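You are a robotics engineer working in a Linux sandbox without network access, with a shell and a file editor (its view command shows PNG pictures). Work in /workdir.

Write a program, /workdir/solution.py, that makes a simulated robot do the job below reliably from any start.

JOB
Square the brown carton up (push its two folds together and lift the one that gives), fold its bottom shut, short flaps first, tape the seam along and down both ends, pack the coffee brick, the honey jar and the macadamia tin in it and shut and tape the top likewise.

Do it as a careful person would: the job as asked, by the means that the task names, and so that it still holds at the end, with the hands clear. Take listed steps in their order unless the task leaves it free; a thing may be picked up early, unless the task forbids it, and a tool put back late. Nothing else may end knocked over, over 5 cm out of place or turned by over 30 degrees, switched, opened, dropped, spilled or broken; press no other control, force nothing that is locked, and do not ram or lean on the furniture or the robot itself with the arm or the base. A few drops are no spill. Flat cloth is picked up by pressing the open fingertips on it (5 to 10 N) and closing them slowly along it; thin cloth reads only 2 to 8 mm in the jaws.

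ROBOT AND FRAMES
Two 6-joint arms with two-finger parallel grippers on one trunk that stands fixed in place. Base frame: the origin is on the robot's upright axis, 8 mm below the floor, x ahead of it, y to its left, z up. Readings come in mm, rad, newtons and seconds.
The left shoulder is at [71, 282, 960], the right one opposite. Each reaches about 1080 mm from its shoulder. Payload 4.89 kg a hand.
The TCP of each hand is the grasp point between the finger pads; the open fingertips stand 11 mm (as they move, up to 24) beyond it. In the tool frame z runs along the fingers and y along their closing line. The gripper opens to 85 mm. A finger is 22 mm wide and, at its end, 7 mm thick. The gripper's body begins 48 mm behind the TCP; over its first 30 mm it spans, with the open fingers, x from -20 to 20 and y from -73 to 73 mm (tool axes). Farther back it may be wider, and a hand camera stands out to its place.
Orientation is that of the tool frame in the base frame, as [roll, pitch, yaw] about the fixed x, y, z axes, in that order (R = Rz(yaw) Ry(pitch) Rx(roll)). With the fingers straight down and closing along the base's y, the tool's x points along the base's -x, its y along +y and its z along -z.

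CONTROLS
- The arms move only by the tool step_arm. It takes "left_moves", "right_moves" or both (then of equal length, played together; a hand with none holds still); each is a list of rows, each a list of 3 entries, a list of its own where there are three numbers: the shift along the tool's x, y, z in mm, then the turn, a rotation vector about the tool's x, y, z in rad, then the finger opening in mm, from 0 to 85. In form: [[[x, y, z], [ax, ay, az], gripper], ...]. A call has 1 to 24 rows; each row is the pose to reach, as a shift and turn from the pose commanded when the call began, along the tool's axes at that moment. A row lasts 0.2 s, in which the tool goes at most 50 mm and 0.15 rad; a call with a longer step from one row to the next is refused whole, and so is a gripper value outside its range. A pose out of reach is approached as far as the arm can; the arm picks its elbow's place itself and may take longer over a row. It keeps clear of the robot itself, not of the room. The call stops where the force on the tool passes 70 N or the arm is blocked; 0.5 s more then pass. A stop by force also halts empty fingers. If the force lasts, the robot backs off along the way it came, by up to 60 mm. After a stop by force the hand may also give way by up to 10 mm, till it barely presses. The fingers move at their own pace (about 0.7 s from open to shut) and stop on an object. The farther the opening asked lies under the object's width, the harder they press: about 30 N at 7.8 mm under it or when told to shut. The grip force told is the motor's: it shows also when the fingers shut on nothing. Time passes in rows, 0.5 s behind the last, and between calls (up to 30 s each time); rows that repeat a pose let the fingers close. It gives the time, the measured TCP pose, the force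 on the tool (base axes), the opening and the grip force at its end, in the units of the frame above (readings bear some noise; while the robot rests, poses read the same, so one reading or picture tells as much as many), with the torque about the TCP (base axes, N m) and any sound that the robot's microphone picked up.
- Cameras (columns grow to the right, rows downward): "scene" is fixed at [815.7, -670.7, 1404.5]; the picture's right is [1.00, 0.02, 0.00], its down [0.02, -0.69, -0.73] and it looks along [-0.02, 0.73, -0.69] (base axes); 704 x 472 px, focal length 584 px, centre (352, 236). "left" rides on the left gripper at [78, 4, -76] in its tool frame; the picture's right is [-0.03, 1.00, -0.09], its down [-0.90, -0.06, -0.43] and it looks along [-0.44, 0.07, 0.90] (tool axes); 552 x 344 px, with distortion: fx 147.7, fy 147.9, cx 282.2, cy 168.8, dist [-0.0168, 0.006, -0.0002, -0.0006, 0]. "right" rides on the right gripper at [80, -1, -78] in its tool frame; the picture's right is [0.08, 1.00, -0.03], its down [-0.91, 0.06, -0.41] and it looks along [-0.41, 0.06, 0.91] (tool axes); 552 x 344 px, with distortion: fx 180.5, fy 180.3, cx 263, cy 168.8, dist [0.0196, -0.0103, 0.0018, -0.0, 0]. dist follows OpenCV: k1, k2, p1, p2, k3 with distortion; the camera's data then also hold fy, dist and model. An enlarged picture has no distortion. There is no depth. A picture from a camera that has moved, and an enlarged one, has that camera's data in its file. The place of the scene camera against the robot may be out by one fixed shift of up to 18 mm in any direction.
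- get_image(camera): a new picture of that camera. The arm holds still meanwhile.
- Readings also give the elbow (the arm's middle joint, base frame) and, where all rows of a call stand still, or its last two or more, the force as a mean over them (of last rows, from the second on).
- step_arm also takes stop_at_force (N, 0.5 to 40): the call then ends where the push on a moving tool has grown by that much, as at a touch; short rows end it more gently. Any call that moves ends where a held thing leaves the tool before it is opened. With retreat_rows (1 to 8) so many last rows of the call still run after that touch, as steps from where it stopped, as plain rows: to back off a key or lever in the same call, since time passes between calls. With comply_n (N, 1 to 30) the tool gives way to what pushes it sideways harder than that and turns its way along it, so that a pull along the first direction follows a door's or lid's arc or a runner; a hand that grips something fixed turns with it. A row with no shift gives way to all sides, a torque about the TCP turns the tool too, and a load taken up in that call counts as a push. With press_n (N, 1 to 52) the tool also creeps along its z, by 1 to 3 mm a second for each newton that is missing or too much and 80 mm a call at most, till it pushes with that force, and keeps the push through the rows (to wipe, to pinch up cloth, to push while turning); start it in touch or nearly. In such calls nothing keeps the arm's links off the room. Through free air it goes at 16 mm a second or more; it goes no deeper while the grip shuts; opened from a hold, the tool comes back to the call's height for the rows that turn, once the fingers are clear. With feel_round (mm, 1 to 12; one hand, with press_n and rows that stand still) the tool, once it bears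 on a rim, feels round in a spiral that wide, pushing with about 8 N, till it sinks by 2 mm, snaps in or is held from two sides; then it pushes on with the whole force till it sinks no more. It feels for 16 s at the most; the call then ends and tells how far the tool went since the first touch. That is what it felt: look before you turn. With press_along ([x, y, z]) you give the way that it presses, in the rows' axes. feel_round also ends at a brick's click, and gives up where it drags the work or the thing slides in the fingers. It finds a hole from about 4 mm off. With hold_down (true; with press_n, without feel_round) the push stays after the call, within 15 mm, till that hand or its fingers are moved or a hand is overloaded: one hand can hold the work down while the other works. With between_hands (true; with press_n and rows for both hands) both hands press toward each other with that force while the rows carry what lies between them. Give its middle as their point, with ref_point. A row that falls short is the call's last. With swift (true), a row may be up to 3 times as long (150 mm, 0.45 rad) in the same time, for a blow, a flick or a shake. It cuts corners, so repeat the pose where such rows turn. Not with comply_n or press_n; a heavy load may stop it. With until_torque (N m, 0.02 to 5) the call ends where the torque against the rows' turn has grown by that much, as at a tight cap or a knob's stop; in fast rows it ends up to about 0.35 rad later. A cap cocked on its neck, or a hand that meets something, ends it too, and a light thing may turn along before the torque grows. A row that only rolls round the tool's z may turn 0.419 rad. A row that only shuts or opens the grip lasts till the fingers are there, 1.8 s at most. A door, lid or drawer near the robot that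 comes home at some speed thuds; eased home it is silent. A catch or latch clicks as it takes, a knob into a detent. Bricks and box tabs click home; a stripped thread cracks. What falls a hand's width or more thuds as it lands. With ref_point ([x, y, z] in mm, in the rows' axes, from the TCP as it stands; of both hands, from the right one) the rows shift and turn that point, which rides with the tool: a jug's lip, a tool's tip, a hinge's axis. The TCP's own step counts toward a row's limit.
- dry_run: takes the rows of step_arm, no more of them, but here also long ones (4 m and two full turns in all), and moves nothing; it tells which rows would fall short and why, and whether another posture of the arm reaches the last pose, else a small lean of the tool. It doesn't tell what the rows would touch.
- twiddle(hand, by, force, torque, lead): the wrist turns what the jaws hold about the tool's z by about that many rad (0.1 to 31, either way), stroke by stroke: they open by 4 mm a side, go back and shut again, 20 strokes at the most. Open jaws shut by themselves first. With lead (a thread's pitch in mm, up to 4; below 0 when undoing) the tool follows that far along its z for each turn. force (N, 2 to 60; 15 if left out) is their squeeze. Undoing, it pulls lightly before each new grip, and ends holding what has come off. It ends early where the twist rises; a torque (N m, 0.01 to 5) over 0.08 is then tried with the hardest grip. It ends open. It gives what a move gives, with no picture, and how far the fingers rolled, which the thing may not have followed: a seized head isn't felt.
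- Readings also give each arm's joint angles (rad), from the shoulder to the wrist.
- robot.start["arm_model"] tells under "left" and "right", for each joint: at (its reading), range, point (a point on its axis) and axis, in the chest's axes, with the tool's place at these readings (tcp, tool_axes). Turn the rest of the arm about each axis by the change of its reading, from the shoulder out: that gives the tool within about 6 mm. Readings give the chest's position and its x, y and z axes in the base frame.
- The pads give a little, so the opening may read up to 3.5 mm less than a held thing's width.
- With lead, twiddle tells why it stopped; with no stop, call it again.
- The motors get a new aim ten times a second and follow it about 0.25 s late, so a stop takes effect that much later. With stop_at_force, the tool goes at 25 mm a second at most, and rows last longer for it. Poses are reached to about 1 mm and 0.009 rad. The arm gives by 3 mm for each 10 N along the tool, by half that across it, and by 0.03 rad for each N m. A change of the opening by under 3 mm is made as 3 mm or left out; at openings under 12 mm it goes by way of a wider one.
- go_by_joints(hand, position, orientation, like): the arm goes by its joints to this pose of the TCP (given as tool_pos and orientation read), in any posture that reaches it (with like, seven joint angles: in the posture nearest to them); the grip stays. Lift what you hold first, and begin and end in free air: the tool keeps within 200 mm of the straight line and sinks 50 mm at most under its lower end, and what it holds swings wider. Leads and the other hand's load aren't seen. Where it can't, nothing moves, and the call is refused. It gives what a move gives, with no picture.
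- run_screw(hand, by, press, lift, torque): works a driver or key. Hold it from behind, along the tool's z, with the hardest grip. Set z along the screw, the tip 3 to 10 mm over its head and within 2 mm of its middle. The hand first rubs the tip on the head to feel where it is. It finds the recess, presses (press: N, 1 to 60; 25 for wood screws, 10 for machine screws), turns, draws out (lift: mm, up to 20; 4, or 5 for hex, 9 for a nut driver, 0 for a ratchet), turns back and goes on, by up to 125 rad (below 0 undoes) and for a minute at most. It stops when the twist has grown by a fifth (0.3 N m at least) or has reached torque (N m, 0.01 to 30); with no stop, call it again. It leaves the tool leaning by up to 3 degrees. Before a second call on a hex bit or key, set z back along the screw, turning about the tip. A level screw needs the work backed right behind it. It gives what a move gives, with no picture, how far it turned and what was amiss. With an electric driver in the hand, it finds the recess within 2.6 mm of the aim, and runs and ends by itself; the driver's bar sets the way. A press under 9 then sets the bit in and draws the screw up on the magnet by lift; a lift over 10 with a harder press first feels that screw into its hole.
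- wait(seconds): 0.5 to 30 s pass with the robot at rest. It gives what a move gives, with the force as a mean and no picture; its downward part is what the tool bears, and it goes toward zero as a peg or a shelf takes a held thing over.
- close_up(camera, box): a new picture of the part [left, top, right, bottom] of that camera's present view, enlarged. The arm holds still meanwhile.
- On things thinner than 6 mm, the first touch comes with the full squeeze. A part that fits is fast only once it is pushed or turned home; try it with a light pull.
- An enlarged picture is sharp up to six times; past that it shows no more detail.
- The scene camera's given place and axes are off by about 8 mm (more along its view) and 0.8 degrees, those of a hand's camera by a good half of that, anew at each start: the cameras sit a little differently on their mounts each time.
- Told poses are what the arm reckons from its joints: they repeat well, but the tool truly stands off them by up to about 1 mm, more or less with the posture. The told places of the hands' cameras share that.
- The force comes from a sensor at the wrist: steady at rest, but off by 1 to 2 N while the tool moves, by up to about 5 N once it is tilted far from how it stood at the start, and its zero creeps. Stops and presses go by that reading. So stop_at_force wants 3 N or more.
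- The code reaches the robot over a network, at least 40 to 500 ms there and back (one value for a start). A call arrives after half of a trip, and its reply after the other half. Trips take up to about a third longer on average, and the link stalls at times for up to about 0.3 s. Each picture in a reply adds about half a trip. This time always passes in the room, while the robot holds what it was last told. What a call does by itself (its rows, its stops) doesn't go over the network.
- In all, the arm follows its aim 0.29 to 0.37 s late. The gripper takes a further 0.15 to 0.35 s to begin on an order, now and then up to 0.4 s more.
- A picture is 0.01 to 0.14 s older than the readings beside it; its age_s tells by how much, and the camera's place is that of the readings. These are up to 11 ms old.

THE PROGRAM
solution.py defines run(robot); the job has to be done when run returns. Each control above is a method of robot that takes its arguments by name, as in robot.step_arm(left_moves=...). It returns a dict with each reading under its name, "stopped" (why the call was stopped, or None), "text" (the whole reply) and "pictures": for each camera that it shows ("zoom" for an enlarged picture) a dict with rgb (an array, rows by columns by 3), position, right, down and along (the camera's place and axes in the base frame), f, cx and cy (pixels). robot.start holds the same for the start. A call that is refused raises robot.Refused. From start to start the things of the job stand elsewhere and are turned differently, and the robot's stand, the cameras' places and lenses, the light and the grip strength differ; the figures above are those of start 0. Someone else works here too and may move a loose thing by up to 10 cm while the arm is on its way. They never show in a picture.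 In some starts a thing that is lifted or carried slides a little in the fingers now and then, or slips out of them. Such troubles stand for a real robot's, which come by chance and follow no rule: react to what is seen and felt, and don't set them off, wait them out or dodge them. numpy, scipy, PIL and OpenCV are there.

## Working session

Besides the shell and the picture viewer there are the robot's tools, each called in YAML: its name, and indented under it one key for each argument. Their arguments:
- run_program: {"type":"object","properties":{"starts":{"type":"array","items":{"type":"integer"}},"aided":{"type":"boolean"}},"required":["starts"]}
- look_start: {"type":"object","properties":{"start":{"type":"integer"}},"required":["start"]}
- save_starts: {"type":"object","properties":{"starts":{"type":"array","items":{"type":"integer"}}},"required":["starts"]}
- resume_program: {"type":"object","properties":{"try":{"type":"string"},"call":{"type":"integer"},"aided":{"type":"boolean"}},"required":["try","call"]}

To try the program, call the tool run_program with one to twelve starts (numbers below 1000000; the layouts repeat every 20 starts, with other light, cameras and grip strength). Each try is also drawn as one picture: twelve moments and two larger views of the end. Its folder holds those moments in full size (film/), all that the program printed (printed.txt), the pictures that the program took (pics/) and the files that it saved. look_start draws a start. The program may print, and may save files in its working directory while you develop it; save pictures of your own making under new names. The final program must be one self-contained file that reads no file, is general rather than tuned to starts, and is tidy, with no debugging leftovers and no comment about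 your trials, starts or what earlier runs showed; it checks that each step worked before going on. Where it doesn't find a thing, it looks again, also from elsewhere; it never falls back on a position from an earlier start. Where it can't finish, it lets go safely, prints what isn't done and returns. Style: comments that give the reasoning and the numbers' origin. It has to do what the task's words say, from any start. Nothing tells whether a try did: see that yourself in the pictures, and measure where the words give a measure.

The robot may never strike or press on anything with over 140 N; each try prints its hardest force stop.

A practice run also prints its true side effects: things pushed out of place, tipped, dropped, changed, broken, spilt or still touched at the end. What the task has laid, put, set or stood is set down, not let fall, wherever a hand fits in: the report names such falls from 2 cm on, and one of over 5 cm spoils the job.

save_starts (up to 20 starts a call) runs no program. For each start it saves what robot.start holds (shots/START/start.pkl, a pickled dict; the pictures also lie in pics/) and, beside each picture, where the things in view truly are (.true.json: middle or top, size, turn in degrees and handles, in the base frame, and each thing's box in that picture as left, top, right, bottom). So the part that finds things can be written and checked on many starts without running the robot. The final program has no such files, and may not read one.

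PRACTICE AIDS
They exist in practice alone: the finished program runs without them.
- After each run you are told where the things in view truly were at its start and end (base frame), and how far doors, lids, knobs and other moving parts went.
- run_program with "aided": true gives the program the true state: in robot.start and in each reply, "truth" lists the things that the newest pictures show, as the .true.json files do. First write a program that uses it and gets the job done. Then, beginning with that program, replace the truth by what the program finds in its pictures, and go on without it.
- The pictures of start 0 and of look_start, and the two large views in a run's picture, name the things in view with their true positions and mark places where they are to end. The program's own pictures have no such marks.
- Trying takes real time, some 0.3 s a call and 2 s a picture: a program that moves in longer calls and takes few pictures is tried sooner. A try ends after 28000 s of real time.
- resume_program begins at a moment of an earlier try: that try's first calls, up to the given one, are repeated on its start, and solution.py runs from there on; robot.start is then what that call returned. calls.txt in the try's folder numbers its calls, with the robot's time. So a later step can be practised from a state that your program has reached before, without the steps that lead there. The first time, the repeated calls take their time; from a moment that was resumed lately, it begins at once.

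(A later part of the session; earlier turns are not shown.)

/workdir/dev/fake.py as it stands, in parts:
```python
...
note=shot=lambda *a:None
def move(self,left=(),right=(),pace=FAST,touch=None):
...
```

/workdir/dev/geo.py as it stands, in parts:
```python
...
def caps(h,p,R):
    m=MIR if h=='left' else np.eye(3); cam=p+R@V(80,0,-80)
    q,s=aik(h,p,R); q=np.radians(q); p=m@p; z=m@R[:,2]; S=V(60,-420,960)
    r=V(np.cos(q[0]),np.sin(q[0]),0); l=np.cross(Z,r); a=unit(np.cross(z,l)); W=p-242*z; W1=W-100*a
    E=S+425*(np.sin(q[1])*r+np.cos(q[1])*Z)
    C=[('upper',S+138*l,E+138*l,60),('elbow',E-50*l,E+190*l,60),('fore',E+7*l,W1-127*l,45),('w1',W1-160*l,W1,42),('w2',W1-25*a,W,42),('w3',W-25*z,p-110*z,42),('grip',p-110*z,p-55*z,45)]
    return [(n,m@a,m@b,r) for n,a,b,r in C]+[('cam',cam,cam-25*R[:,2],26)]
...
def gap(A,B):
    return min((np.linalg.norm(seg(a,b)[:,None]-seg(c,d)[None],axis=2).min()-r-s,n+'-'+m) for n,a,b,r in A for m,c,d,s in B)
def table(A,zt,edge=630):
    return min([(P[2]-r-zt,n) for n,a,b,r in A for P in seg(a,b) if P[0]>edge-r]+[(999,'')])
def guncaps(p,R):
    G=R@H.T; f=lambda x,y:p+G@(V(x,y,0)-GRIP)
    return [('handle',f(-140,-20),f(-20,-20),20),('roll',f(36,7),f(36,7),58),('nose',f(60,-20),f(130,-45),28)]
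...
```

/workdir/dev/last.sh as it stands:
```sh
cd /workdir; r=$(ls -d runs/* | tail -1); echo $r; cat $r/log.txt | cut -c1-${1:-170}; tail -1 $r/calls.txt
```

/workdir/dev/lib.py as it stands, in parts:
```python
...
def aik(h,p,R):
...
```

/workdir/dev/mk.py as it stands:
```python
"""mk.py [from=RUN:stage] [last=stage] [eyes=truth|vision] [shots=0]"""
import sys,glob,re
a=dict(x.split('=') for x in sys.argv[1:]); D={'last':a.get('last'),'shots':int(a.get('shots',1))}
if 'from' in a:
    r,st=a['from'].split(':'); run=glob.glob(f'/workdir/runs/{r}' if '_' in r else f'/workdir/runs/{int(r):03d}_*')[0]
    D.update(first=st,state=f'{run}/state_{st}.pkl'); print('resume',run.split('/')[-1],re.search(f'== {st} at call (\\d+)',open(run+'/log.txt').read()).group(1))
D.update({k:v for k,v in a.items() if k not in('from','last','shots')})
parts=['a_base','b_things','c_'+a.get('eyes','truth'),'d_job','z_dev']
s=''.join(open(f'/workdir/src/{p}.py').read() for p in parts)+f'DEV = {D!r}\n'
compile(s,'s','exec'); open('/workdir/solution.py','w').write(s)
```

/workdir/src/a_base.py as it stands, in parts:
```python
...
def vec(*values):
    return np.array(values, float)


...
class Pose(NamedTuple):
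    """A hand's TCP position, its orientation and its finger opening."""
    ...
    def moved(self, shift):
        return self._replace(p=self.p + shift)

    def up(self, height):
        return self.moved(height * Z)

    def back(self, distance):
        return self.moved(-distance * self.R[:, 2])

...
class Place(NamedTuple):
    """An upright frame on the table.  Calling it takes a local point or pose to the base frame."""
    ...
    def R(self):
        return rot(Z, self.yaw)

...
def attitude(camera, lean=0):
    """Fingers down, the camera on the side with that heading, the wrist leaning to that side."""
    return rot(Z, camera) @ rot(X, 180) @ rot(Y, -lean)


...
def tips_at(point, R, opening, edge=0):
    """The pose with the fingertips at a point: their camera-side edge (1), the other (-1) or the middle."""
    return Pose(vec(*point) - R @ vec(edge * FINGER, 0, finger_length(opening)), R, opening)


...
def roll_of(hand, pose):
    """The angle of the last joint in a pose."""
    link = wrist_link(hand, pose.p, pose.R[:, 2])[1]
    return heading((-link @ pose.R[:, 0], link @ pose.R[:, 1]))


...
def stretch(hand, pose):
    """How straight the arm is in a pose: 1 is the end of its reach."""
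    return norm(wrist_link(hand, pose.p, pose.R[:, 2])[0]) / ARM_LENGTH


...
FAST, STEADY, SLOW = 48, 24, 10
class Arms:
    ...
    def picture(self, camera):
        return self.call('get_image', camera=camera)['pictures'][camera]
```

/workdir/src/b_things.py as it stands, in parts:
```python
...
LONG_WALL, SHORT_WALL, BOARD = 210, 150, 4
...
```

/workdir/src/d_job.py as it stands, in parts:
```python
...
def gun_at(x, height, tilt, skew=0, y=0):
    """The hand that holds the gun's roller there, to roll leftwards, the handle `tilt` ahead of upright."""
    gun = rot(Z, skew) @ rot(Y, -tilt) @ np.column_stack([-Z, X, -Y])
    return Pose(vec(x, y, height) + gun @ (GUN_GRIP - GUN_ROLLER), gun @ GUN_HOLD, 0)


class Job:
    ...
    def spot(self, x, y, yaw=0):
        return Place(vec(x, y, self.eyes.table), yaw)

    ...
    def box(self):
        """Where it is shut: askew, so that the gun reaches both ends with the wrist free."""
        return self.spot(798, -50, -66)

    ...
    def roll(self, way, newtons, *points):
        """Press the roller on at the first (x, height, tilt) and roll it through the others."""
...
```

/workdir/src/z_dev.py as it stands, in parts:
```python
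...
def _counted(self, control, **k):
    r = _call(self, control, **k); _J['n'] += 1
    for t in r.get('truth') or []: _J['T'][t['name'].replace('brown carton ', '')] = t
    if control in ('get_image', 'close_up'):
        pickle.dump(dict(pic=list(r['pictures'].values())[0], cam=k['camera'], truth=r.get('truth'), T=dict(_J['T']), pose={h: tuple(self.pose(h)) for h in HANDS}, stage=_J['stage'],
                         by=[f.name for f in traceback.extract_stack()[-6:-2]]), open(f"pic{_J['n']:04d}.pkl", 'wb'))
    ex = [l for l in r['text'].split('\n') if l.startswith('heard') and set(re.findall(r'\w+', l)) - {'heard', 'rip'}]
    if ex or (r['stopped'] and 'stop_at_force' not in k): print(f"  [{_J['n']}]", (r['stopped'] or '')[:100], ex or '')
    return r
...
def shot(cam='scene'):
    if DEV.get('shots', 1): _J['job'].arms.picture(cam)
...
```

```bash
cd /workdir && sed -n '331,$p' src/d_job.py
```

```text
        low = crease - BOARD  # the short flaps hinge one board lower

        def pusher(angle, gap=0):
            # Leaning 40 degrees, the fingertips lie flat on the flap at 50; else one of their edges leads.
            outward = rot(Y, angle) @ -X
            point = on_flap(X, low, angle, 54) + (gap + FINGER * abs(sin(angle - 50))) * outward
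            return box(tips_at(point, attitude(180, 40), 70))

        def holder(angle, gap=0):
            # One finger folds the right flap; wide open, the other then comes down on the left one.
            point = on_flap(-X, low, angle, 60) + vec(gap - 42.5 - 3 * sin(angle), -15, 0)
            return box(tips_at(point, attitude(-90, -8), 85, 0)).up(FINGER * sin(8) * sin(angle))

        def pinch(angle, opening=0):
            # By the flap's end, so that the gripper's body stays beside the carton.
            hinge = vec(-93, HALF_WIDTH, crease)
            return box(Pose(hinge + 48 * Z, attitude(180, 58), opening).turned(rot(X, angle), hinge))

        def poke(angle, gap=0, x=-22, opening=85):
            outward = rot(X, -angle) @ -Y
            point = on_flap(Y, crease, angle, 54) + (gap + FINGER * abs(sin(angle - 65))) * outward + x * X
            return box(tips_at(point, attitude(-90, 25), opening))

        def straddle(angle, gap=0):
            point = on_flap(-Y, crease, angle, 56) + vec(-72, gap - 18 - 3 * sin(angle), 0)
            return box(tips_at(point, attitude(180, 45), 36, 1))

        arms.move(left=[pusher(0, 25)], right=[box(beside_ends('right', crease + 100, 90, 150))])
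        arms.travel(right=holder(0, 15).up(45))
        arms.move(left=[pusher(0, 12)], right=[holder(0, 12)], pace=STEADY)
        note('A0')
        arms.move(left=[pusher(a) for a in steps(-5, 45, 5)], right=[holder(a) for a in steps(-5, 45, 5)], pace=SLOW)
        note('A45')
        arms.move(left=[pusher(a) for a in steps(45, 92, 6)], pace=SLOW)
        note('A left')
        arms.move(right=[holder(a) for a in steps(45, 95, 6)], pace=SLOW)
        note('A right')
        arms.move(left=[pusher(92).back(40), pusher(92).back(90).up(30)], pace=STEADY)
        note('A held')

        arms.move(left=[pinch(0, 30).back(70)])
        arms.move(left=[pinch(0, 30)], pace=SLOW)
        note('B', arms.set_grip('left', 0))
        arms.move(left=[pinch(a) for a in steps(0, 59, 4)], pace=SLOW)
        note('B62')

        arms.move(right=[holder(95).up(20), holder(95).up(100)], pace=STEADY)
        arms.move(right=[poke(0, 25).up(40), poke(0, 12)])
        note('C0')
        arms.move(right=[poke(a) for a in steps(-5, 45, 6)], pace=SLOW)
        note('C45')
        arms.move(right=[poke(a) for a in steps(45, 88, 6)], pace=SLOW)
        note('C88')
        # The right finger stays put while the left one comes over and makes room for the other hand.
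        arms.move(right=[poke(88, 0, 20.5 - g / 2, g) for g in steps(85, 25, 10)], pace=SLOW)
        arms.move(right=[poke(90, -7, 8, 25)], pace=SLOW)
        note('C pressed')

        arms.move(left=[pinch(a) for a in steps(59, 32, 6)], pace=STEADY)
        arms.set_grip('left', 24)
        arms.move(left=[pinch(32, 24).back(60), straddle(25, 14).up(45), straddle(25, 14)], pace=STEADY)
        note('D0')
        arms.move(left=[straddle(a) for a in steps(20, 90, 6)] + [straddle(90).up(-13)], pace=SLOW)
        note('D90')
        arms.move(right=[arms.aim['right'].up(60)], pace=STEADY)
        note('held')

    def fold_bottom(self):
        self.fold_flaps(ON_FLAPS)

    # --------------------------------------------------------------------------------- tape

    def gun_grasp(self, place):
        """The grasp on the lying gun, turned a little where the last joint would meet its end stop."""
        grasp = place(Pose(GUN_GRIP + GUN_HEIGHT / 2 * Z, GUN_HOLD, 55))
        options = (grasp.turned(rot(Z, turn), grasp.p) for turn in sorted(range(-15, 16), key=abs))
        return next(pose for pose in options if reachable('right', pose, pose.back(100))
                    and roll_of('right', pose) * roll_of('right', pose.back(100)) > 0)

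    def take_gun(self):
        arms = self.arms
        grasp = self.gun_grasp(self.gun_home)
        arms.travel(right=grasp.back(100).up(130))
        grasp = self.gun_grasp(self.eyes.gun('right'))
        arms.travel(right=grasp.back(70))
        self.eyes.gun('right')
        arms.move(right=[grasp], pace=SLOW)
        note('gun', arms.set_grip('right', 0))
        arms.move(right=[arms.aim['right'].up(30), arms.aim['right'].back(100).up(250)], pace=STEADY)

    def return_gun(self):
        arms = self.arms
        grasp = self.gun_grasp(self.gun_home).grip(0)
        arms.travel(right=grasp.back(100).up(250))
        arms.move(right=[grasp.up(50)])
        arms.move(right=[grasp.up(12)], pace=SLOW)
        self.set_down('right', grasp, 55)
        arms.move(right=[arms.aim['right'].back(70), arms.aim['right'].back(100).up(130)], pace=STEADY)

    def roll(self, way, newtons, *points):
        """Press the roller on at the first (x, height, tilt) and roll it through the others."""
        arms = self.arms
        way = self.box.R @ way
        poses = [self.box(gun_at(*point)) for point in points]
        arms.move(right=[poses[0].moved(-7 * way)] * 3, pace=STEADY)
        zero = {'right': arms.force('right')}
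        depth = -7
        for pose, point in zip(poses, points):
            arms.move(right=[pose.moved(depth * way)] * 3, pace=6)
            f = (zero['right'] - arms.force('right')) @ way
            arms.press(['right'], way, newtons, zero, 25, stiffness=2)
            depth = (arms.aim['right'].p - pose.p) @ way
            note(point, 'f', f, 'depth', depth, 'rips', arms.heard.count('rip'), 'g', arms.pose('right').g, np.round(arms.readings['right_torque'] @ self.box.R * 10))

    def tape(self, middle):
        arms, box = self.arms, self.box
        crease = middle + WALL_HEIGHT / 2
        top, end = crease + BOARD / 2 + ROLLER_RADIUS, HALF_LENGTH + BOARD / 2 + ROLLER_RADIUS
        self.take_gun()
        arms.heard.clear()
        arms.travel(right=box(gun_at(190, 200, -20)))
        arms.move(right=[box(gun_at(end + 25, crease - 50, -48))])
        self.roll(-X, 5.6, *[(end, crease - down, -48) for down in (50, 35, 20, 6)])
        arms.move(right=[box(gun_at(*point)) for point in ((end + 8, crease, -45), (end, top + 10, -15))], pace=STEADY)
        self.roll(-Z, 8, *[(x, top, 0) for x in (103, 70, 35, 0)])
        arms.picture('right'); shot()
        waiting = box(Pose(vec(-420, 170, crease + 190), attitude(-135, 20), 70))
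        hold = arms.aim['left']
        arms.move(left=[hold.up(30), hold.up(60).back(60), waiting])
        self.roll(-Z, 8, (0, top, 0), (-35, top, 5), (-70, top, 12), (-103, top, 20))
        arms.move(right=[box(gun_at(*point)) for point in ((-106, top + 8, 25), (-end, top + 6, 50), (-end - 14, crease, 60, 12))],
                  pace=STEADY)
        note('corner')
        hold = box(tips_at((-10, 0, crease + BOARD / 2), attitude(-135, 12), 70, 1))
        arms.move(left=[hold.up(170).moved(box.R @ vec(-100, 0, 0)), hold.up(120), hold.up(40)])
        arms.move(left=[hold.up(-9)], pace=SLOW)
        note('hold')
        self.roll(X, 6.5, *[(-end - 5, crease - down, 60, 12) for down in (6, 20, 35, 50)])
        arms.picture('right'); shot()
        touching = arms.aim['right'].moved(-8 * box.R @ X)
        arms.move(right=[touching], pace=SLOW)
        arms.move(left=[hold.up(120), hold.up(170).moved(box.R @ vec(-100, 0, 0)), waiting])
        note('left gone')
        def zoom():
            pic = arms.picture('left'); d = box((-end, 0, crease - 40)) - pic['position']
            c = vec(pic['cx'], pic['cy']) + pic['f'] * vec(d @ pic['right'], d @ pic['down']) / (d @ pic['along'])
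            arms.call('close_up', camera='left', box=[int(v) for v in (max(0, c[0] - 90), max(0, c[1] - 60), c[0] + 90, c[1] + 60)])
        arms.travel(left=box(Pose(vec(-330, 190, crease + 100), attitude(150, 10), 85)))
        zoom()
        for point in ((3, 50, 45), (3, 60, 45), (3, 70, 45), (3, 70, 40), (3, 70, 35), (5, 70, 30), (7, 70, 25), (7, 80, 25), (7, 90, 25), (9, 90, 20)):
            arms.move(right=[box(gun_at(-end - point[0], crease - point[1], point[2]))], pace=SLOW)
            note('cut', point)
            if 'snap' in arms.heard:
                break
        zoom()
        arms.move(right=[box(gun_at(-end - 30, crease - 30, 35)), box(gun_at(-end - 20, top + 40, 20)),
                         box(gun_at(190, max(200, top + 40), -20))])
        zoom()
        note('taped'); shot()
        self.return_gun()

    def tape_bottom(self):
        self.tape(ON_FLAPS)

    STEPS = ('survey', 'clear_table', 'fetch_carton', 'square', 'stand_up', 'fold_bottom', 'tape_bottom', 'turn_over', 'pack', 'fold_top', 'tape_top')
```

```bash
cd /workdir && cat dev/fake.py dev/geo.py dev/mont.py | cut -c1-220; python3 dev/mk.py from=39:stand_up; ls runs | tail -5
```

```text
"offline check of reach and clearance for all rows: fake.py layouts..."
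import sys; sys.path.insert(0,'/workdir/dev')
import geo,lib,lay,traceback,os,pickle
exec(''.join(open(f'/workdir/src/{p}.py').read() for p in('a_base','b_things','c_truth')))
exec(compile(open('/workdir/src/d_job.py').read(),'d_job','exec'))
GUN={0:(895,-400,-35),2:(860,-355,-25),11:(920,-537,17),12:(840,-560,50),15:(990,-490,54),18:(1080,-560,10)}
if os.path.exists('/workdir/state/guns.pkl'): GUN.update(pickle.load(open('/workdir/state/guns.pkl','rb')))
note=shot=lambda *a:None
def move(self,left=(),right=(),pace=FAST,touch=None):
    rows=self.rows({'left':list(left),'right':list(right)},pace); self.t+=0.2*len(rows)+0.8
    f=[x for x in traceback.extract_stack() if x.filename=='d_job'][-1]; w=f'{f.name}:{f.lineno}'
    for r in rows[::-1][::2]:
        C={}
        for h in HANDS:
            q,s=lib.aik(h,r[h].p,r[h].R); C[h]=geo.caps(h,r[h].p,r[h].R); cam=r[h].p+r[h].R@vec(84,0,-92)
            rec('stretch',-s,w+h[0]); rec('roll',-abs(q[5]),w+h[0]); rec('table',geo.table(C[h][:6]+[('cam',cam,cam,20)],ZT,580)[0],w+h[0]); rec('owncam',geo.gap([('c',cam,cam,20)],C[h][2:4])[0],w+h[0])
        if self.gun: C['right']+=geo.guncaps(r['right'].p,r['right'].R)
        g=geo.gap(*C.values()); rec('gap',g[0],w+' '+g[1])
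    self.aim=dict(rows[-1])
    if touch: self.aim=dict(rows[len(rows)//2])
    return bool(touch)
def rec(k,v,w): REC.setdefault(k,{}); REC[k][w]=min(REC[k].get(w,1e9),v)
def set_grip(s,h,g):
    if h=='right': s.gun=g==0
    s.aim[h]=s.aim[h].grip(g); return 22 if s.gun and h=='right' else g+8 if g else 3.6
Arms.move=move; Arms.press=lambda *a,**k:None; Arms.call=lambda *a,**k:None; Arms.picture=lambda s,c:s.readings['pictures'][c]; Arms.set_grip=set_grip; Arms.gun=False; Arms.t=0
_pose=Arms.pose; Arms.pose=lambda s,h:s.aim[h] if hasattr(s,'aim') else _pose(s,h)
class R: pass
REC={}
for s in map(int,sys.argv[1:]):
    T=lay.things(s); A,u,ZT=lay.carton(T); R.start=pickle.load(open(f'/workdir/shots/{s}/start.pkl','rb')); _J={'T':T}
    job=Job(R); E=job.eyes; E.table=ZT; g=GUN.get(s) or (*T['red tape gun']['centre'][:2],T['red tape gun']['yaw'])
    E.flat=lambda h:Place(A+180*u,heading(u)) if stage=='survey' else job.bench.shifted(15)
    E.gun=lambda h:job.spot(*g); E.goods=lambda h:dict(job.goods) if stage!='survey' else {g:job.spot(*T[g.name]['centre'][:2],T[g.name]['yaw']) for g in GOODS}
    for stage in Job.STEPS:
        try: getattr(job,stage)()
        except Exception as e: print(s,stage,repr(e),[x.lineno for x in traceback.extract_tb(e.__traceback__)]); 
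    print(s,'t',int(job.arms.t),end='; ')
print()
for k,d in REC.items(): print(k,' | '.join(f'{abs(v) if k in("stretch","roll") else v:.3g} {w}' for w,v in sorted(d.items(),key=lambda x:x[1])[:5]))
import sys; sys.path.insert(0,'/workdir/dev')
from lib import *
def caps(h,p,R):
    m=MIR if h=='left' else np.eye(3); cam=p+R@V(80,0,-80)
    q,s=aik(h,p,R); q=np.radians(q); p=m@p; z=m@R[:,2]; S=V(60,-420,960)
    r=V(np.cos(q[0]),np.sin(q[0]),0); l=np.cross(Z,r); a=unit(np.cross(z,l)); W=p-242*z; W1=W-100*a
    E=S+425*(np.sin(q[1])*r+np.cos(q[1])*Z)
    C=[('upper',S+138*l,E+138*l,60),('elbow',E-50*l,E+190*l,60),('fore',E+7*l,W1-127*l,45),('w1',W1-160*l,W1,42),('w2',W1-25*a,W,42),('w3',W-25*z,p-110*z,42),('grip',p-110*z,p-55*z,45)]
    return [(n,m@a,m@b,r) for n,a,b,r in C]+[('cam',cam,cam-25*R[:,2],26)]
def seg(a,b,n=12): return a+np.linspace(0,1,n)[:,None]*(b-a)
def gap(A,B):
    return min((np.linalg.norm(seg(a,b)[:,None]-seg(c,d)[None],axis=2).min()-r-s,n+'-'+m) for n,a,b,r in A for m,c,d,s in B)
def table(A,zt,edge=630):
    return min([(P[2]-r-zt,n) for n,a,b,r in A for P in seg(a,b) if P[0]>edge-r]+[(999,'')])
def guncaps(p,R):
    G=R@H.T; f=lambda x,y:p+G@(V(x,y,0)-GRIP)
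    return [('handle',f(-140,-20),f(-20,-20),20),('roll',f(36,7),f(36,7),58),('nose',f(60,-20),f(130,-45),28)]
def chk(name,zt,**P):
    o=f'{name:10s}'; C={}
    for h,(p,R,*_) in P.items():
        q,s=aik(h,p,R); C[h]=caps(h,p,R)+(guncaps(p,R) if h=='right' and name.startswith('g') else []); t=table(C[h],zt)
        o+=f" {h[0].upper()} s{s:.2f}{'!' if s>.985 else ' '} q5={q[4]:3.0f} q6={q[5]:4.0f} tb{t[0]:4.0f}{t[1]:5s}"
    if len(C)==2: g=gap(*C.values()); o+=f' gap {g[0]:.0f} {g[1]}'
    print(o)
import sys,glob
from PIL import Image, ImageDraw
# usage: mont.py run cols width n1 n2 ...   (no numbers: all)
run=glob.glob(f'/workdir/runs/{int(sys.argv[1]):03d}_*')[0]; cols=int(sys.argv[2]); w=int(sys.argv[3])
fs=sorted(glob.glob(run+'/pics/*.png'))
if len(sys.argv)>4:
    sel=[]
    for a in sys.argv[4:]:
        if a=='film': sel+=sorted(glob.glob(run+'/film/*.png'))
        elif '-' in a:
            lo,hi=map(int,a.split('-')); sel+=[f for f in fs if lo<=int(f.split('/')[-1].split('_')[0])<=hi]
        else: sel+=[f for f in fs if int(f.split('/')[-1].split('_')[0])==int(a)]
    fs=sel
else: fs=[f for f in fs if not f.split('/')[-1].startswith('000')]
h=int(w*472/704); W=Image.new('RGB',(cols*w,h*((len(fs)+cols-1)//cols)))
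for i,f in enumerate(fs):
    im=Image.open(f).convert('RGB'); k=min(w/im.width,h/im.height); im=im.resize((int(im.width*k),int(im.height*k)),Image.LANCZOS)
    ImageDraw.Draw(im).text((3,3),f.split('/')[-1][:-4],fill=(255,255,0)); W.paste(im,((i%cols)*w,(i//cols)*h))
W.save('/workdir/view/a.png'); print(len(fs),W.size)
resume 039_start11 73
039_start11
040_start11
041_start11
042_start11
043_start11
```

resume_program:
  try: "039_start11"
  call: 73
  aided: true

```text
start 11: the program ran to its end; ended at 323 s after 85 calls; force stops 0; side effects: farm gun is still touched; picture: runs/044_start11/film.png
truly, at the start (base frame, mm): brown carton middle [839.0, -120.0, 734.0], turned -87.0 degrees; coffee brick middle [837.0, 145.0, 757.0], turned 69.0 degrees; brown carton inside top [794.0, -122.0, 811.0], turned -87.0 degrees; honey jar middle [736.0, 98.0, 765.0], turned -69.0 degrees; macadamia tin middle [984.0, 182.0, 761.0], turned 29.0 degrees; brown carton back bottom flap middle [758.0, -274.0, 743.0], turned to 0.0 degrees (shut 90.0, open 0.0); brown carton right bottom flap middle [764.0, -304.0, 737.0], turned to -0.0 degrees (shut 90.0, open 0.0); brown carton back wall middle [847.0, -270.0, 743.0], turned to 178.0 degrees (shut 90.0, open 0.0); brown carton front bottom flap middle [750.0, -125.0, 734.0], turned to 0.0 degrees (shut 90.0, open 0.0); brown carton right wall middle [848.0, -300.0, 737.0], turned to 2.0 degrees (shut 90.0, open 0.0); brown carton left bottom flap middle [753.0, -94.0, 740.0], turned to 0.0 degrees (shut 90.0, open 0.0); brown carton left wall middle [837.0, -90.0, 740.0], turned to 2.0 degrees (shut 90.0, open 0.0); brown carton right top flap middle [933.0, -295.0, 737.0], turned to -0.0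 degrees (shut 90.0, open 0.0); brown carton back top flap middle [936.0, -265.0, 743.0], turned to 0.0 degrees (shut 90.0, open 0.0)
truly, at the end (base frame, mm): brown carton middle [733.0, -84.0, 859.0], turned -65.0 degrees; coffee brick middle [791.0, 239.0, 757.0], turned -13.0 degrees; brown carton inside top [802.0, -52.0, 903.0], turned -65.0 degrees; honey jar middle [811.0, 340.0, 765.0], turned -67.0 degrees; macadamia tin middle [984.0, 182.0, 761.0], turned 29.0 degrees; brown carton back bottom flap middle [835.0, -30.0, 909.0], turned to 90.3 degrees (shut 90.0, open 0.0); brown carton front bottom flap middle [767.0, -68.0, 909.0], turned to 90.3 degrees (shut 90.0, open 0.0); brown carton left bottom flap middle [774.0, 14.0, 905.0], turned to 90.0 degrees (shut 90.0, open 0.0); red tape gun middle [685.0, 154.0, 1019.0], turned -54.0 degrees; brown carton right bottom flap middle [829.0, -112.0, 905.0], turned to 90.0 degrees (shut 90.0, open 0.0); brown carton back wall middle [870.0, -14.0, 859.0], turned to 88.0 degrees (shut 90.0, open 0.0); brown carton left wall middle [756.0, 48.0, 859.0], turned to 92.0 degrees (shut 90.0, open 0.0); brown carton right wall middle [846.0, -146.0, 859.0], turned to 92.0 degrees (shut 90.0, open 0.0); brown carton back top flap middle [869.0, -14.0, 770.0], turned to 0.9 degrees (shut 90.0, open 0.0); brown carton front top flap middle [734.0, -83.0, 770.0], turned to 1.4 degrees (shut 90.0, open 0.0); brown carton left top flap middle [756.0, 48.0, 774.0], turned to 0.0 degrees (shut 90.0, open 0.0)
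truly, parts that move: brown carton back bottom flap turns from 90 (shut) to 0 (open) degrees: 0 at the start, 0 to 90.3 on the way, 90.3 at the end; brown carton right bottom flap turns from 90 (shut) to 0 (open) degrees: -0 at the start, -0 to 91.9 on the way, 90 at the end; brown carton back wall turns from 90 (shut) to 0 (open) degrees: 178 at the start, 87.8 to 178 on the way, 88 at the end; brown carton front bottom flap turns from 90 (shut) to 0 (open) degrees: 0 at the start, 0 to 90.3 on the way, 90.3 at the end; brown carton right wall turns from 90 (shut) to 0 (open) degrees: 2 at the start, 2 to 92.2 on the way, 92 at the end; brown carton left bottom flap turns from 90 (shut) to 0 (open) degrees: 0 at the start, 0 to 91.9 on the way, 90 at the end; brown carton left wall turns from 90 (shut) to 0 (open) degrees: 2 at the start, 2 to 92.2 on the way, 92 at the end; brown carton right top flap turns from 90 (shut) to 0 (open) degrees: -0 at the start, -0 to -0 on the way, -0 at the end
```

```bash
cd /workdir && sh dev/last.sh 150
```

```text
runs/044_start11
== stand_up at call 74 t=154.6
77 clasped | th90 b:1,3,0,0 t:0,-0,0,0 box[25 -1 78] -22/0 L-14,8,-1 R14,-8,-0
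83 released 126 | th90 b:2,1,0,0 t:0,-0,0,0 box[  6 -10 126] -26/90 L-0,-0,1 R-1,4,-1
86 clasped | th90 b:2,1,0,0 t:0,-0,-0,0 box[  7  -9 126] -26/90 L-13,6,1 R12,-5,1
88 placed | th90 b:2,1,0,0 t:0,-0,0,0 box[  0   1 126] 0/90 L-0,1,0 R-1,2,-0
== fold_bottom at call 88 t=182.5
91 A0 | th90 b:2,1,0,0 t:0,-0,0,0 box[  0   1 126] 0/90 L-1,0,-1 R0,2,0
92 A45 | th90 b:45,42,0,0 t:0,-0,0,0 box[ -3   1 126] 0/90 L-4,0,1 R4,2,1
93 A left | th90 b:86,42,0,0 t:0,-0,0,0 box[ -3   1 126] 0/90 L-3,0,4 R4,2,1
94 A right | th90 b:91,91,0,0 t:0,-0,0,0 box[ -4   2 126] 0/90 L-0,1,-0 R0,1,6
95 A held | th90 b:92,92,0,0 t:0,-0,0,1 box[ -4   2 126] 0/90 L-0,1,0 R1,1,5
98 B 3.6 | th89 b:92,92,0,0 t:0,-0,0,1 box[ -3   1 126] 1/90 L-1,3,-0 R0,1,4
99 B62 | th89 b:92,92,0,58 t:0,-0,0,0 box[ -4   2 126] 1/90 L-3,-0,2 R0,3,4
101 C0 | th89 b:87,88,0,58 t:0,-0,0,1 box[ -3   3 126] 1/90 L-1,2,0 R-0,-0,1
102 C45 | th89 b:87,88,39,58 t:0,-0,0,1 box[ -4   5 126] 1/90 L-2,8,-1 R-0,-7,2
103 C88 | th89 b:89,89,80,58 t:0,-0,0,1 box[ -4   5 126] 1/90 L-0,7,-1 R-1,-5,9
105 C pressed | th92 b:90,90,90,58 t:0,-0,2,1 box[  0   3 126] 1/90 L-2,5,-1 R-2,-3,12
108 D0 | th92 b:90,90,90,32 t:0,-0,1,1 box[  0   4 126] 1/90 L-1,1,-0 R-2,-1,12
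109 D90 | th92 b:90,90,90,90 t:0,-0,1,1 box[  0   4 126] 1/90 L-1,1,18 R-2,-1,11
110 held | th92 b:90,90,90,90 t:0,-0,2,1 box[  0   3 126] 1/90 L-1,0,18 R-1,-0,0
== tape_bottom at call 110 t=234.8
116 gun 21.9 | th92 b:90,90,90,90 t:0,-0,1,1 box[  0   4 126] 1/90 L-0,0,19 R-0,-1,2
126 121.5 128.0 -48 f 0.0 depth 3.0 rips 1 g 21.9 [ 1. -7.  0.] | th92 b:90,90,90,90 t:0,-0,1,1 box[  0   4 126] 1/90 L-1,1,19 R5,1,-4
128 121.5 143.0 -48 f 2.8 depth 4.4 rips 2 g 21.9 [ 1. -9. -1.] | th92 b:90,90,90,90 t:0,-0,1,1 box[  0   4 126] 1/90 L-1,1,19 R6,2,-4
129 121.5 158.0 -48 f 5.2 depth 4.4 rips 2 g 21.9 [ 1. -9.  1.] | th92 b:90,90,90,90 t:0,-0,1,1 box[  0   4 126] 1/90 L-2,0,20 R5,1,-5
131 121.5 172.0 -48 f 4.2 depth 5.1 rips 3 g 21.9 [  1. -10.   0.] | th92 b:90,90,90,90 t:0,-0,1,1 box[  0   4 126] 1/90 L-3,0,20 R6,1,-4
138 103 192.5 0 f 0.2 depth 6.1 rips 4 g 21.9 [ 1.  1. -1.] | th92 b:90,90,90,90 t:0,-0,1,1 box[  0   4 126] 1/90 L-0,1,19 R0,-1,5
141 70 192.5 0 f 9.5 depth 4.5 rips 5 g 21.9 [-0.  1. -0.] | th92 b:90,90,90,90 t:0,-0,1,1 box[  0   4 126] 1/90 L-0,1,19 R1,-1,3
142 35 192.5 0 f 8.1 depth 4.5 rips 6 g 21.9 [ 1.  1. -0.] | th92 b:90,90,90,90 t:0,-0,1,1 box[  0   4 126] 1/90 L-1,1,19 R1,-2,4
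143 0 192.5 0 f 8.2 depth 4.5 rips 7 g 21.9 [ 1.  0. -0.] | th92 b:90,90,90,90 t:0,-0,1,1 box[  0   4 126] 1/90 L-1,1,19 R1,-1,4
151 0 192.5 0 f 0.0 depth 4.7 rips 7 g 21.9 [ 1.  0. -1.] | th92 b:90,90,90,90 t:?,-0,1,1 box[  0   3 126] 1/90 L1,1,-0 R-0,-0,3
152 -35 192.5 5 f 8.6 depth 4.7 rips 8 g 21.9 [ 1. -1. -0.] | th92 b:90,90,90,90 t:0,?,1,1 box[  0   3 126] 1/90 L1,1,-0 R1,-2,4
153 -70 192.5 12 f 8.9 depth 4.7 rips 10 g 21.9 [ 2. -2.  1.] | th92 b:90,90,90,90 t:0,?,1,1 box[  0   3 126] 1/90 L1,1,-0 R1,-3,5
154 -103 192.5 20 f 9.3 depth 4.7 rips 11 g 21.9 [ 1. -2.  1.] | th92 b:90,90,90,90 t:0,?,1,1 box[ -5   3 129] 1/90 L1,1,-0 R0,-2,5
155 corner | th92 b:90,90,90,90 t:0,?,1,1 box[  1   4 126] 1/90 L0,1,0 R1,-3,-4
FAIL Trouble('a pose is out of reach') ['tape_bottom:829', 'tape:802', 'move:240']
158 fail | th92 b:90,90,90,90 t:0,?,1,1 box[  1   4 126] 1/90 L-0,1,0 R1,-3,-4
158 323.0 s get_image
```

```bash
cd /workdir && sed -n 802p solution.py; tail -5 runs/044_start11/calls.txt; ls runs/044_start11 runs/044_start11/pics; tail -c 1500 runs/044_start11/printed.txt
```

```text
        arms.move(left=[hold.up(-9)], pace=SLOW)
154 315.3 s step_arm
155 317.9 s step_arm
156 321.4 s step_arm
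157 322.8 s step_arm
158 323.0 s get_image
runs/044_start11:
calls.txt
film
film.png
log.txt
pic0074.pkl
pic0112.pkl
pic0114.pkl
pic0144.pkl
pic0145.pkl
pic0158.pkl
pics
printed.txt
solution.py
state_fold_bottom.pkl
state_stand_up.pkl
state_tape_bottom.pkl

runs/044_start11/pics:
100_scene.json
100_scene.png
145_right.json
145_right.png
147_right.json
147_right.png
181_right.json
181_right.png
182_scene.json
182_scene.png
196_scene.json
196_scene.png
```

View /workdir/runs/044_start11/film.png

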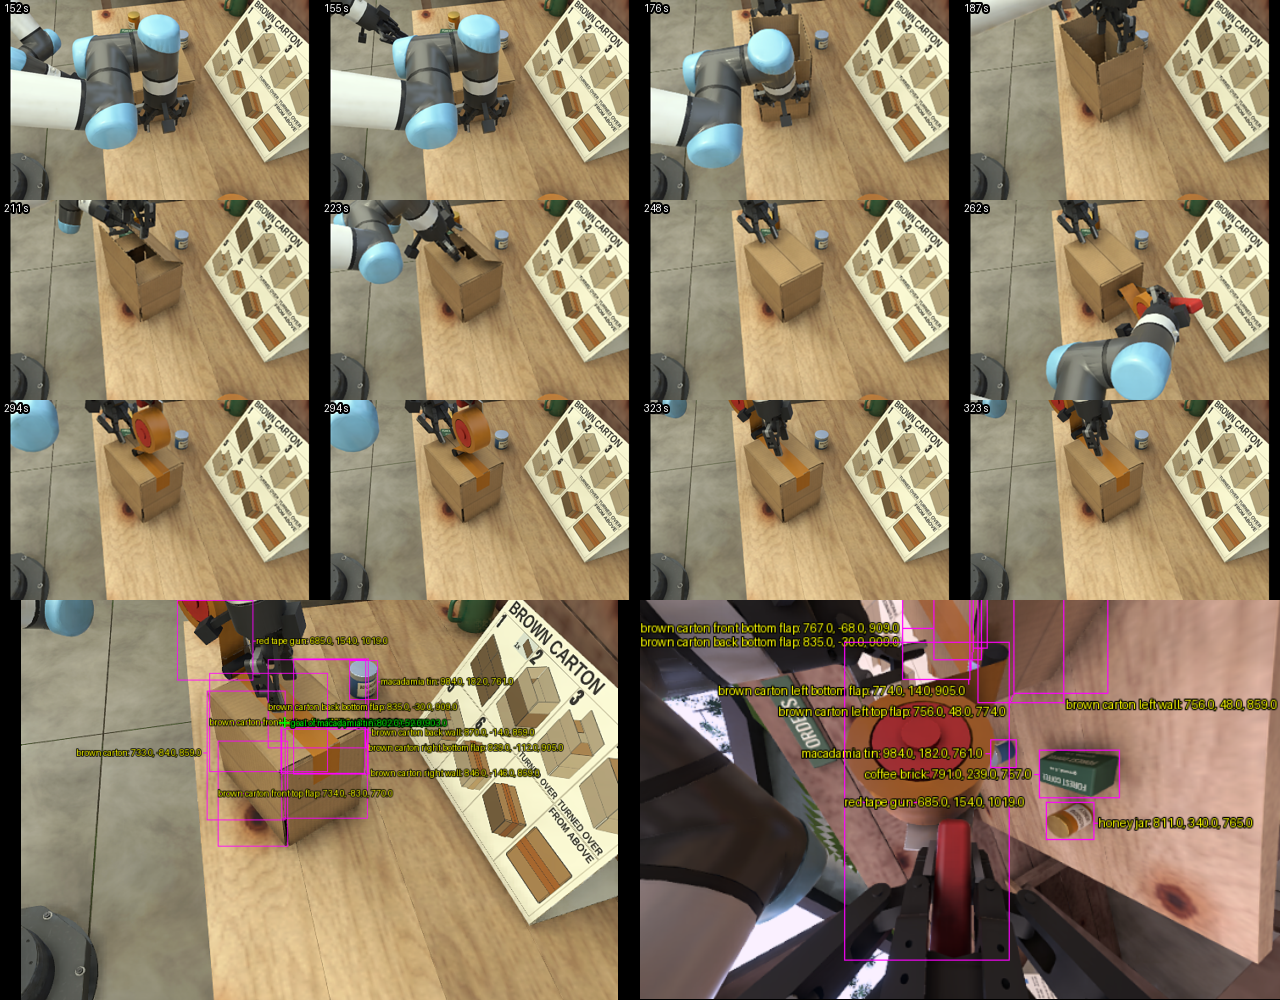

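```bash
cd /workdir && cat > dev/t3.py <<'E'
import sys; sys.path.insert(0,'/workdir/dev')
import geo,lib,itertools
exec(''.join(open(f'/workdir/src/{p}.py').read() for p in('a_base','b_things','c_truth','d_job')))
res=[]
for yaw in(-66,-75):
  for skew in(12,0,-10):
    box=Place(vec(798,-50,740),yaw); RC={}
    for mid in(127,53):
        cr=mid+51; top=cr+14.5; end=121.5
        P=[(0,top,0),(-50,top,8),(-100,top,20),(-end,top+6,50,skew),(-end-5,cr-6,60,skew),(-end-5,cr-55,60,skew),(-end-5,cr-55,30,skew)]
        RC[mid]=[]
        for p in P:
            q=box(gun_at(*p)); RC[mid].append(geo.caps('right',q.p,q.R)+geo.guncaps(q.p,q.R))
    r=[]
    for x,cam,lean in itertools.product((-30,20,70),(-60,-90,-120),(30,45,60,72)):
        g=[];s=[];t=[]
        for mid in RC:
            h=box(tips_at((x,-52,mid+53),attitude(cam,lean),60,1)); C=geo.caps('left',h.p,h.R)
            g+=[geo.gap(C,c)+(i,) for i,c in enumerate(RC[mid])]; s.append(stretch('left',h)); t.append(geo.table(C,740,580)[0])
        r.append((round(min(g)[0]),min(g)[1:],x,cam,lean,round(max(s),2),round(min(t)),round(roll_of('left',h)),round(lib.aik('left',h.p,h.R)[0][4])))
    print(yaw,skew); [print('  ',v) for v in sorted(r,reverse=True)[:4]]
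E
python3 dev/t3.py
```

```text
-66 12
   (-69, ('w1-w1', 5), -30, -120, 60, 0.7, 70, -14, 112)
   (-69, ('fore-w2', 4), -30, -120, 72, 0.71, 45, -9, 115)
   (-70, ('w1-w1', 4), -30, -120, 45, 0.72, 101, -18, 107)
   (-70, ('fore-w2', 6), 20, -90, 45, 0.85, 101, -52, 128)
-66 0
   (-59, ('fore-fore', 5), 70, -60, 72, 1.04, 45, -116, 160)
   (-68, ('fore-w2', 6), 20, -60, 30, 0.96, 131, -89, 120)
   (-68, ('elbow-elbow', 5), -30, -60, 72, 0.92, 45, -109, 161)
   (-70, ('fore-fore', 3), -30, -60, 45, 0.91, 101, -92, 135)
-66 -10
   (-47, ('fore-fore', 5), 70, -60, 72, 1.04, 45, -116, 160)
   (-57, ('fore-w2', 3), -30, -120, 72, 0.71, 45, -9, 115)
   (-60, ('fore-fore', 3), 70, -90, 45, 0.91, 101, -54, 129)
   (-61, ('fore-fore', 3), -30, -60, 60, 0.91, 70, -99, 150)
-75 12
   (-65, ('fore-w2', 6), 20, -60, 30, 0.93, 131, -78, 119)
   (-69, ('fore-w2', 6), -30, -60, 60, 0.86, 70, -80, 150)
   (-69, ('elbow-elbow', 5), 20, -60, 60, 0.91, 70, -84, 150)
   (-70, ('fore-w1', 4), -30, -120, 60, 0.67, 70, -6, 101)
-75 0
   (-53, ('fore-w2', 3), 20, -120, 72, 0.73, 45, -5, 106)
   (-59, ('fore-fore', 5), -30, -90, 72, 0.77, 45, -22, 140)
   (-59, ('fore-fore', 4), -30, -60, 60, 0.86, 70, -80, 150)
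   (-60, ('fore-w2', 3), -30, -120, 72, 0.68, 45, -4, 103)
-75 -10
   (-42, ('fore-fore', 5), 20, -120, 72, 0.73, 45, -5, 106)
   (-46, ('w2-fore', 5), -30, -120, 60, 0.67, 70, -6, 101)
   (-57, ('fore-fore', 3), 20, -90, 45, 0.82, 101, -41, 123)
   (-60, ('fore-fore', 3), -30, -60, 60, 0.86, 70, -80, 150)
```

```bash
cd /workdir && cat > dev/t3.py <<'E'
import sys; sys.path.insert(0,'/workdir/dev')
import geo,lib,itertools
exec(''.join(open(f'/workdir/src/{p}.py').read() for p in('a_base','b_things','c_truth','d_job')))
np.set_printoptions(precision=2,suppress=True,linewidth=200)
box=Place(vec(798,-50,740),-66)
cr=178; top=cr+14.5; end=121.5
for p in [(end,cr-50,-48),(0,top,0),(-end-5,cr-50,60,12)]:
    l=gun_at(*p); q=box(l); print(p,'tcp',l.p.round(),'z',l.R[:,2],'x',l.R[:,0],lib.aik('right',q.p,q.R))
    print('   ',[(n,a.round(),b.round()) for n,a,b,r in geo.caps('right',q.p,q.R)[2:5:2]])
q=box(tips_at((-10, 0, cr+2), attitude(-135, 12), 70, 1)); print([(n,a.round(),b.round()) for n,a,b,r in geo.caps('left',q.p,q.R)[2:5:2]],stretch('left',q))
E
python3 dev/t3.py
```

```text
(121.5, 128, -48) tcp [287.   0. 236.] z [-0.53  0.71 -0.47] x [-0.53 -0.71 -0.47] (array([-16.18,  47.16,  73.09, 143.29,  30.94,  -6.11]), np.float64(0.8037378610779574))
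    [('fore', array([ 361., -500., 1249.]), array([ 686., -594., 1052.])), ('w2', array([ 700., -466., 1042.]), array([ 810., -498., 1091.]))]
(0, 192.5, 0) tcp [ 30.   0. 388.] z [-0.    0.71 -0.71] x [ 0.   -0.71 -0.71] (array([ 12.81,  26.87,  79.43, 150.75,  82.11,  -7.96]), np.float64(0.7696764511439358))
    [('fore', array([ 246., -371., 1339.]), array([ 613., -287., 1229.])), ('w2', array([ 567., -167., 1212.]), array([ 654., -147., 1299.]))]
(-126.5, 128, 60, 12) tcp [-277.  -32.  252.] z [ 0.45  0.82 -0.35] x [ 0.75 -0.56 -0.35] (array([ 48.95,  53.21,  71.12, 181.68, 139.05, -41.97]), np.float64(0.813860385888404))
    [('fore', array([ 278., -159., 1215.]), array([491.,  85., 994.])), ('w2', array([386., 159., 972.]), array([ 430.,  210., 1078.]))]
[('fore', array([ 361.,  283., 1227.]), array([ 714.,  130., 1154.])), ('w2', array([ 642.,   23., 1149.]), array([ 754.,  -25., 1175.]))] 0.9077471517949217
```

```bash
cd /workdir && cat > dev/t3.py <<'E'
import sys; sys.path.insert(0,'/workdir/dev')
import geo,lib,itertools
exec(''.join(open(f'/workdir/src/{p}.py').read() for p in('a_base','b_things','c_truth','d_job')))
for bx,by,yaw in((798,-50,-66),(798,0,-66),(798,-50,-52),(798,0,-52),(798,-100,-52),(810,-50,-40)):
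  for psi,skew in((60,12),(60,0),(68,14)):
    box=Place(vec(bx,by,740),yaw); RC={}; oc=[]
    for mid in(127,53):
        cr=mid+51; top=cr+14.5; end=121.5
        P=[(-end-14,cr,psi,skew),(-end-5,cr-55,psi,skew)]
        RC[mid]=[]
        for p in P:
            q=box(gun_at(*p)); C=geo.caps('right',q.p,q.R); RC[mid].append(C+geo.guncaps(q.p,q.R)); cam=q.p+q.R@vec(84,0,-92); oc.append(geo.gap([('c',cam,cam,20)],C[2:4])[0])
    r=[]
    for x,y,cam,lean in itertools.product((-70,-30,10),(-30,0,30),(-90,-135,180,135,90,45,0),(0,12,25)):
        g=[];s=[]
        for mid in RC:
            h=box(tips_at((x,y,mid+53),attitude(cam,lean),60,1)); C=geo.caps('left',h.p,h.R)
            g+=[geo.gap(C,c)+(i,mid) for i,c in enumerate(RC[mid])]; s.append(stretch('left',h))
        if max(s)<.98: r.append((round(min(g)[0]),min(g)[1:],x,y,cam,lean,round(max(s),2),round(roll_of('left',h))))
    q=box(gun_at(end,54,-48)); print(bx,by,yaw,psi,skew,'owncam',round(min(oc)),'start',round(stretch('right',q),2),lib.aik('right',q.p,q.R)[0][4].round(),sorted(r,reverse=True)[:2])
E
python3 dev/t3.py
```

```text
798 -50 -66 60 12 owncam 4 start 0.8 31.0 [(23, ('grip-roll', 1, 53), -70, -30, 90, 0, 0.88, 134), (20, ('grip-roll', 1, 53), -70, 0, 90, 0, 0.9, 135)]
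798 -50 -66 60 0 owncam -13 start 0.8 31.0 [(23, ('fore-w1', 0, 127), -30, -30, -90, 25, 0.85, -51), (20, ('fore-w3', 0, 127), -70, -30, 90, 0, 0.88, 134)]
798 -50 -66 68 14 owncam -1 start 0.8 31.0 [(53, ('w1-roll', 0, 53), -30, -30, -90, 12, 0.89, -50), (51, ('elbow-w3', 0, 127), -30, -30, 45, 0, 0.91, 177)]
798 0 -66 60 12 owncam 0 start 0.8 33.0 [(24, ('grip-roll', 1, 53), -70, 30, 90, 0, 0.89, 140), (23, ('grip-roll', 1, 53), -70, -30, 90, 0, 0.85, 137)]
798 0 -66 60 0 owncam -14 start 0.8 33.0 [(42, ('fore-w3', 0, 127), -30, -30, -90, 12, 0.86, -46), (35, ('fore-w3', 0, 127), 10, -30, -135, 12, 0.88, -2)]
798 0 -66 68 14 owncam -5 start 0.8 33.0 [(66, ('grip-nose', 0, 53), -30, -30, 90, 0, 0.89, 135), (58, ('grip-nose', 0, 53), -30, -30, 45, 0, 0.88, -180)]
798 -50 -52 60 12 owncam 33 start 0.92 28.0 [(35, ('fore-roll', 0, 53), -30, -30, -135, 12, 0.88, -18), (27, ('elbow-w3', 0, 127), -30, 0, -135, 12, 0.89, -16)]
798 -50 -52 60 0 owncam 7 start 0.92 28.0 [(28, ('grip-roll', 1, 53), -70, -30, 90, 0, 0.88, 118), (27, ('elbow-w3', 0, 127), -70, -30, -135, 0, 0.9, -16)]
798 -50 -52 68 14 owncam 31 start 0.92 28.0 [(46, ('fore-roll', 0, 53), -30, -30, -135, 12, 0.88, -18), (42, ('w2-roll', 0, 53), -30, 0, 135, 25, 0.89, 80)]
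798 0 -52 60 12 owncam 27 start 0.92 29.0 [(34, ('fore-roll', 0, 53), -30, -30, -135, 12, 0.84, -15), (32, ('upper-w3', 0, 127), -30, -30, -90, 12, 0.88, -61)]
798 0 -52 60 0 owncam 3 start 0.92 29.0 [(33, ('fore-w3', 0, 127), -30, 0, -135, 12, 0.86, -13), (31, ('fore-w3', 0, 127), -30, -30, -135, 12, 0.84, -15)]
798 0 -52 68 14 owncam 25 start 0.92 29.0 [(49, ('upper-w3', 0, 127), -30, -30, -90, 12, 0.88, -61), (44, ('fore-roll', 0, 53), -30, -30, -135, 12, 0.84, -15)]
798 -100 -52 60 12 owncam 39 start 0.93 28.0 [(25, ('elbow-w3', 0, 127), -30, -30, -135, 12, 0.91, -21), (23, ('grip-roll', 1, 53), -70, -30, 90, 0, 0.91, 115)]
798 -100 -52 60 0 owncam 12 start 0.93 28.0 [(26, ('grip-roll', 1, 53), -70, -30, -90, 12, 0.9, -67), (23, ('elbow-w3', 0, 127), -70, -30, 90, 0, 0.91, 115)]
798 -100 -52 68 14 owncam 37 start 0.93 28.0 [(46, ('elbow-elbow', 1, 53), -30, -30, -135, 12, 0.91, -21), (39, ('w2-roll', 0, 53), -30, 0, 135, 25, 0.91, 77)]
810 -50 -40 60 12 owncam 66 start 1.05 29.0 [(41, ('elbow-w3', 0, 127), -30, 30, 135, 12, 0.92, 66), (41, ('elbow-w3', 0, 127), -30, 0, 135, 12, 0.92, 64)]
810 -50 -40 60 0 owncam 34 start 1.05 29.0 [(28, ('grip-roll', 1, 53), -70, -30, 90, 0, 0.9, 105), (26, ('grip-roll', 1, 53), -70, -30, -90, 12, 0.89, -77)]
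810 -50 -40 68 14 owncam 65 start 1.05 29.0 [(62, ('grip-nose', 0, 53), -30, 30, 135, 12, 0.92, 66), (58, ('grip-nose', 0, 53), -30, 0, 135, 12, 0.92, 64)]
```

```bash
cd /workdir && python3 - <<'E'
import re
s=open('src/d_job.py').read()
s=s.replace("return self.spot(798, -50, -66)","return self.spot(822, -15, -54)")
a=s.index("        waiting = box(Pose(vec(-420"); b=s.index("        def zoom")
s=s[:a]+'''        waiting = box(Pose(vec(-330, 230, crease + 220), attitude(-135, 12), 60))
        hold = arms.aim['left']
        arms.move(left=[hold.up(30), hold.up(60).back(60), waiting])
        self.roll(-Z, 7, (0, top, 0), (-35, top, 5), (-70, top, 12), (-97, top, 20))
        arms.move(right=[box(gun_at(*point)) for point in ((-104, top + 8, 25), (-end, top + 6, 50, 10), (-end - 14, crease, 68, 14))],
                  pace=STEADY)
        note('corner')
        hold = box(tips_at((-25, -25, crease + BOARD / 2), attitude(-115, 12), 60, 1))
        arms.move(left=[hold.up(200).moved(box.R @ vec(-60, 60, 0)), hold.up(150), hold.up(40)])
        arms.move(left=[hold.up(-9)], pace=SLOW)
        note('hold')
        self.roll(X, 6.5, *[(-end - 5, crease - down, 68, 14) for down in (6, 20, 35, 50)])
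        arms.picture('right'); shot()
        touching = arms.aim['right'].moved(-8 * box.R @ X)
        arms.move(right=[touching], pace=SLOW)
        arms.move(left=[hold.up(150), hold.up(200).moved(box.R @ vec(-60, 60, 0)), waiting])
        note('left gone')
'''+s[b:]
open('src/d_job.py','w').write(s)
s=open('src/z_dev.py').read()
s=s.replace("    if ex or (r['stopped']","    if 'out of reach' in r['text']: print([l for l in r['text'].split('\\n') if 'reach' in l])\n    if ex or (r['stopped']")
open('src/z_dev.py','w').write(s)
E
python3 dev/fake.py 11
```

```text
11 t 624; 
stretch 1.08 fold_flaps:358r | 1.07 fold_flaps:359r | 1.02 fold_flaps:377r | 1.02 fold_flaps:360r | 1.02 fold_flaps:362r
roll 157 set_down:129l | 157 pack:303l | 157 pack:305l | 157 pack:306l | 157 pack:307l
table 14.2 by_the_ends:234l | 15.5 by_the_ends:234r | 26.8 square:219l | 26.8 square:222l | 26.8 square:225l
owncam 21.5 tape:481r | 24.4 tape:471r | 24.4 tape:472r | 24.4 tape:478r | 25.4 tape:461r
gap 10.3 fold_flaps:366 grip-grip | 35.8 fold_flaps:368 grip-grip | 38.4 tape:466 fore-roll | 38.6 fold_flaps:364 grip-grip | 44.1 roll:435 fore-roll
```

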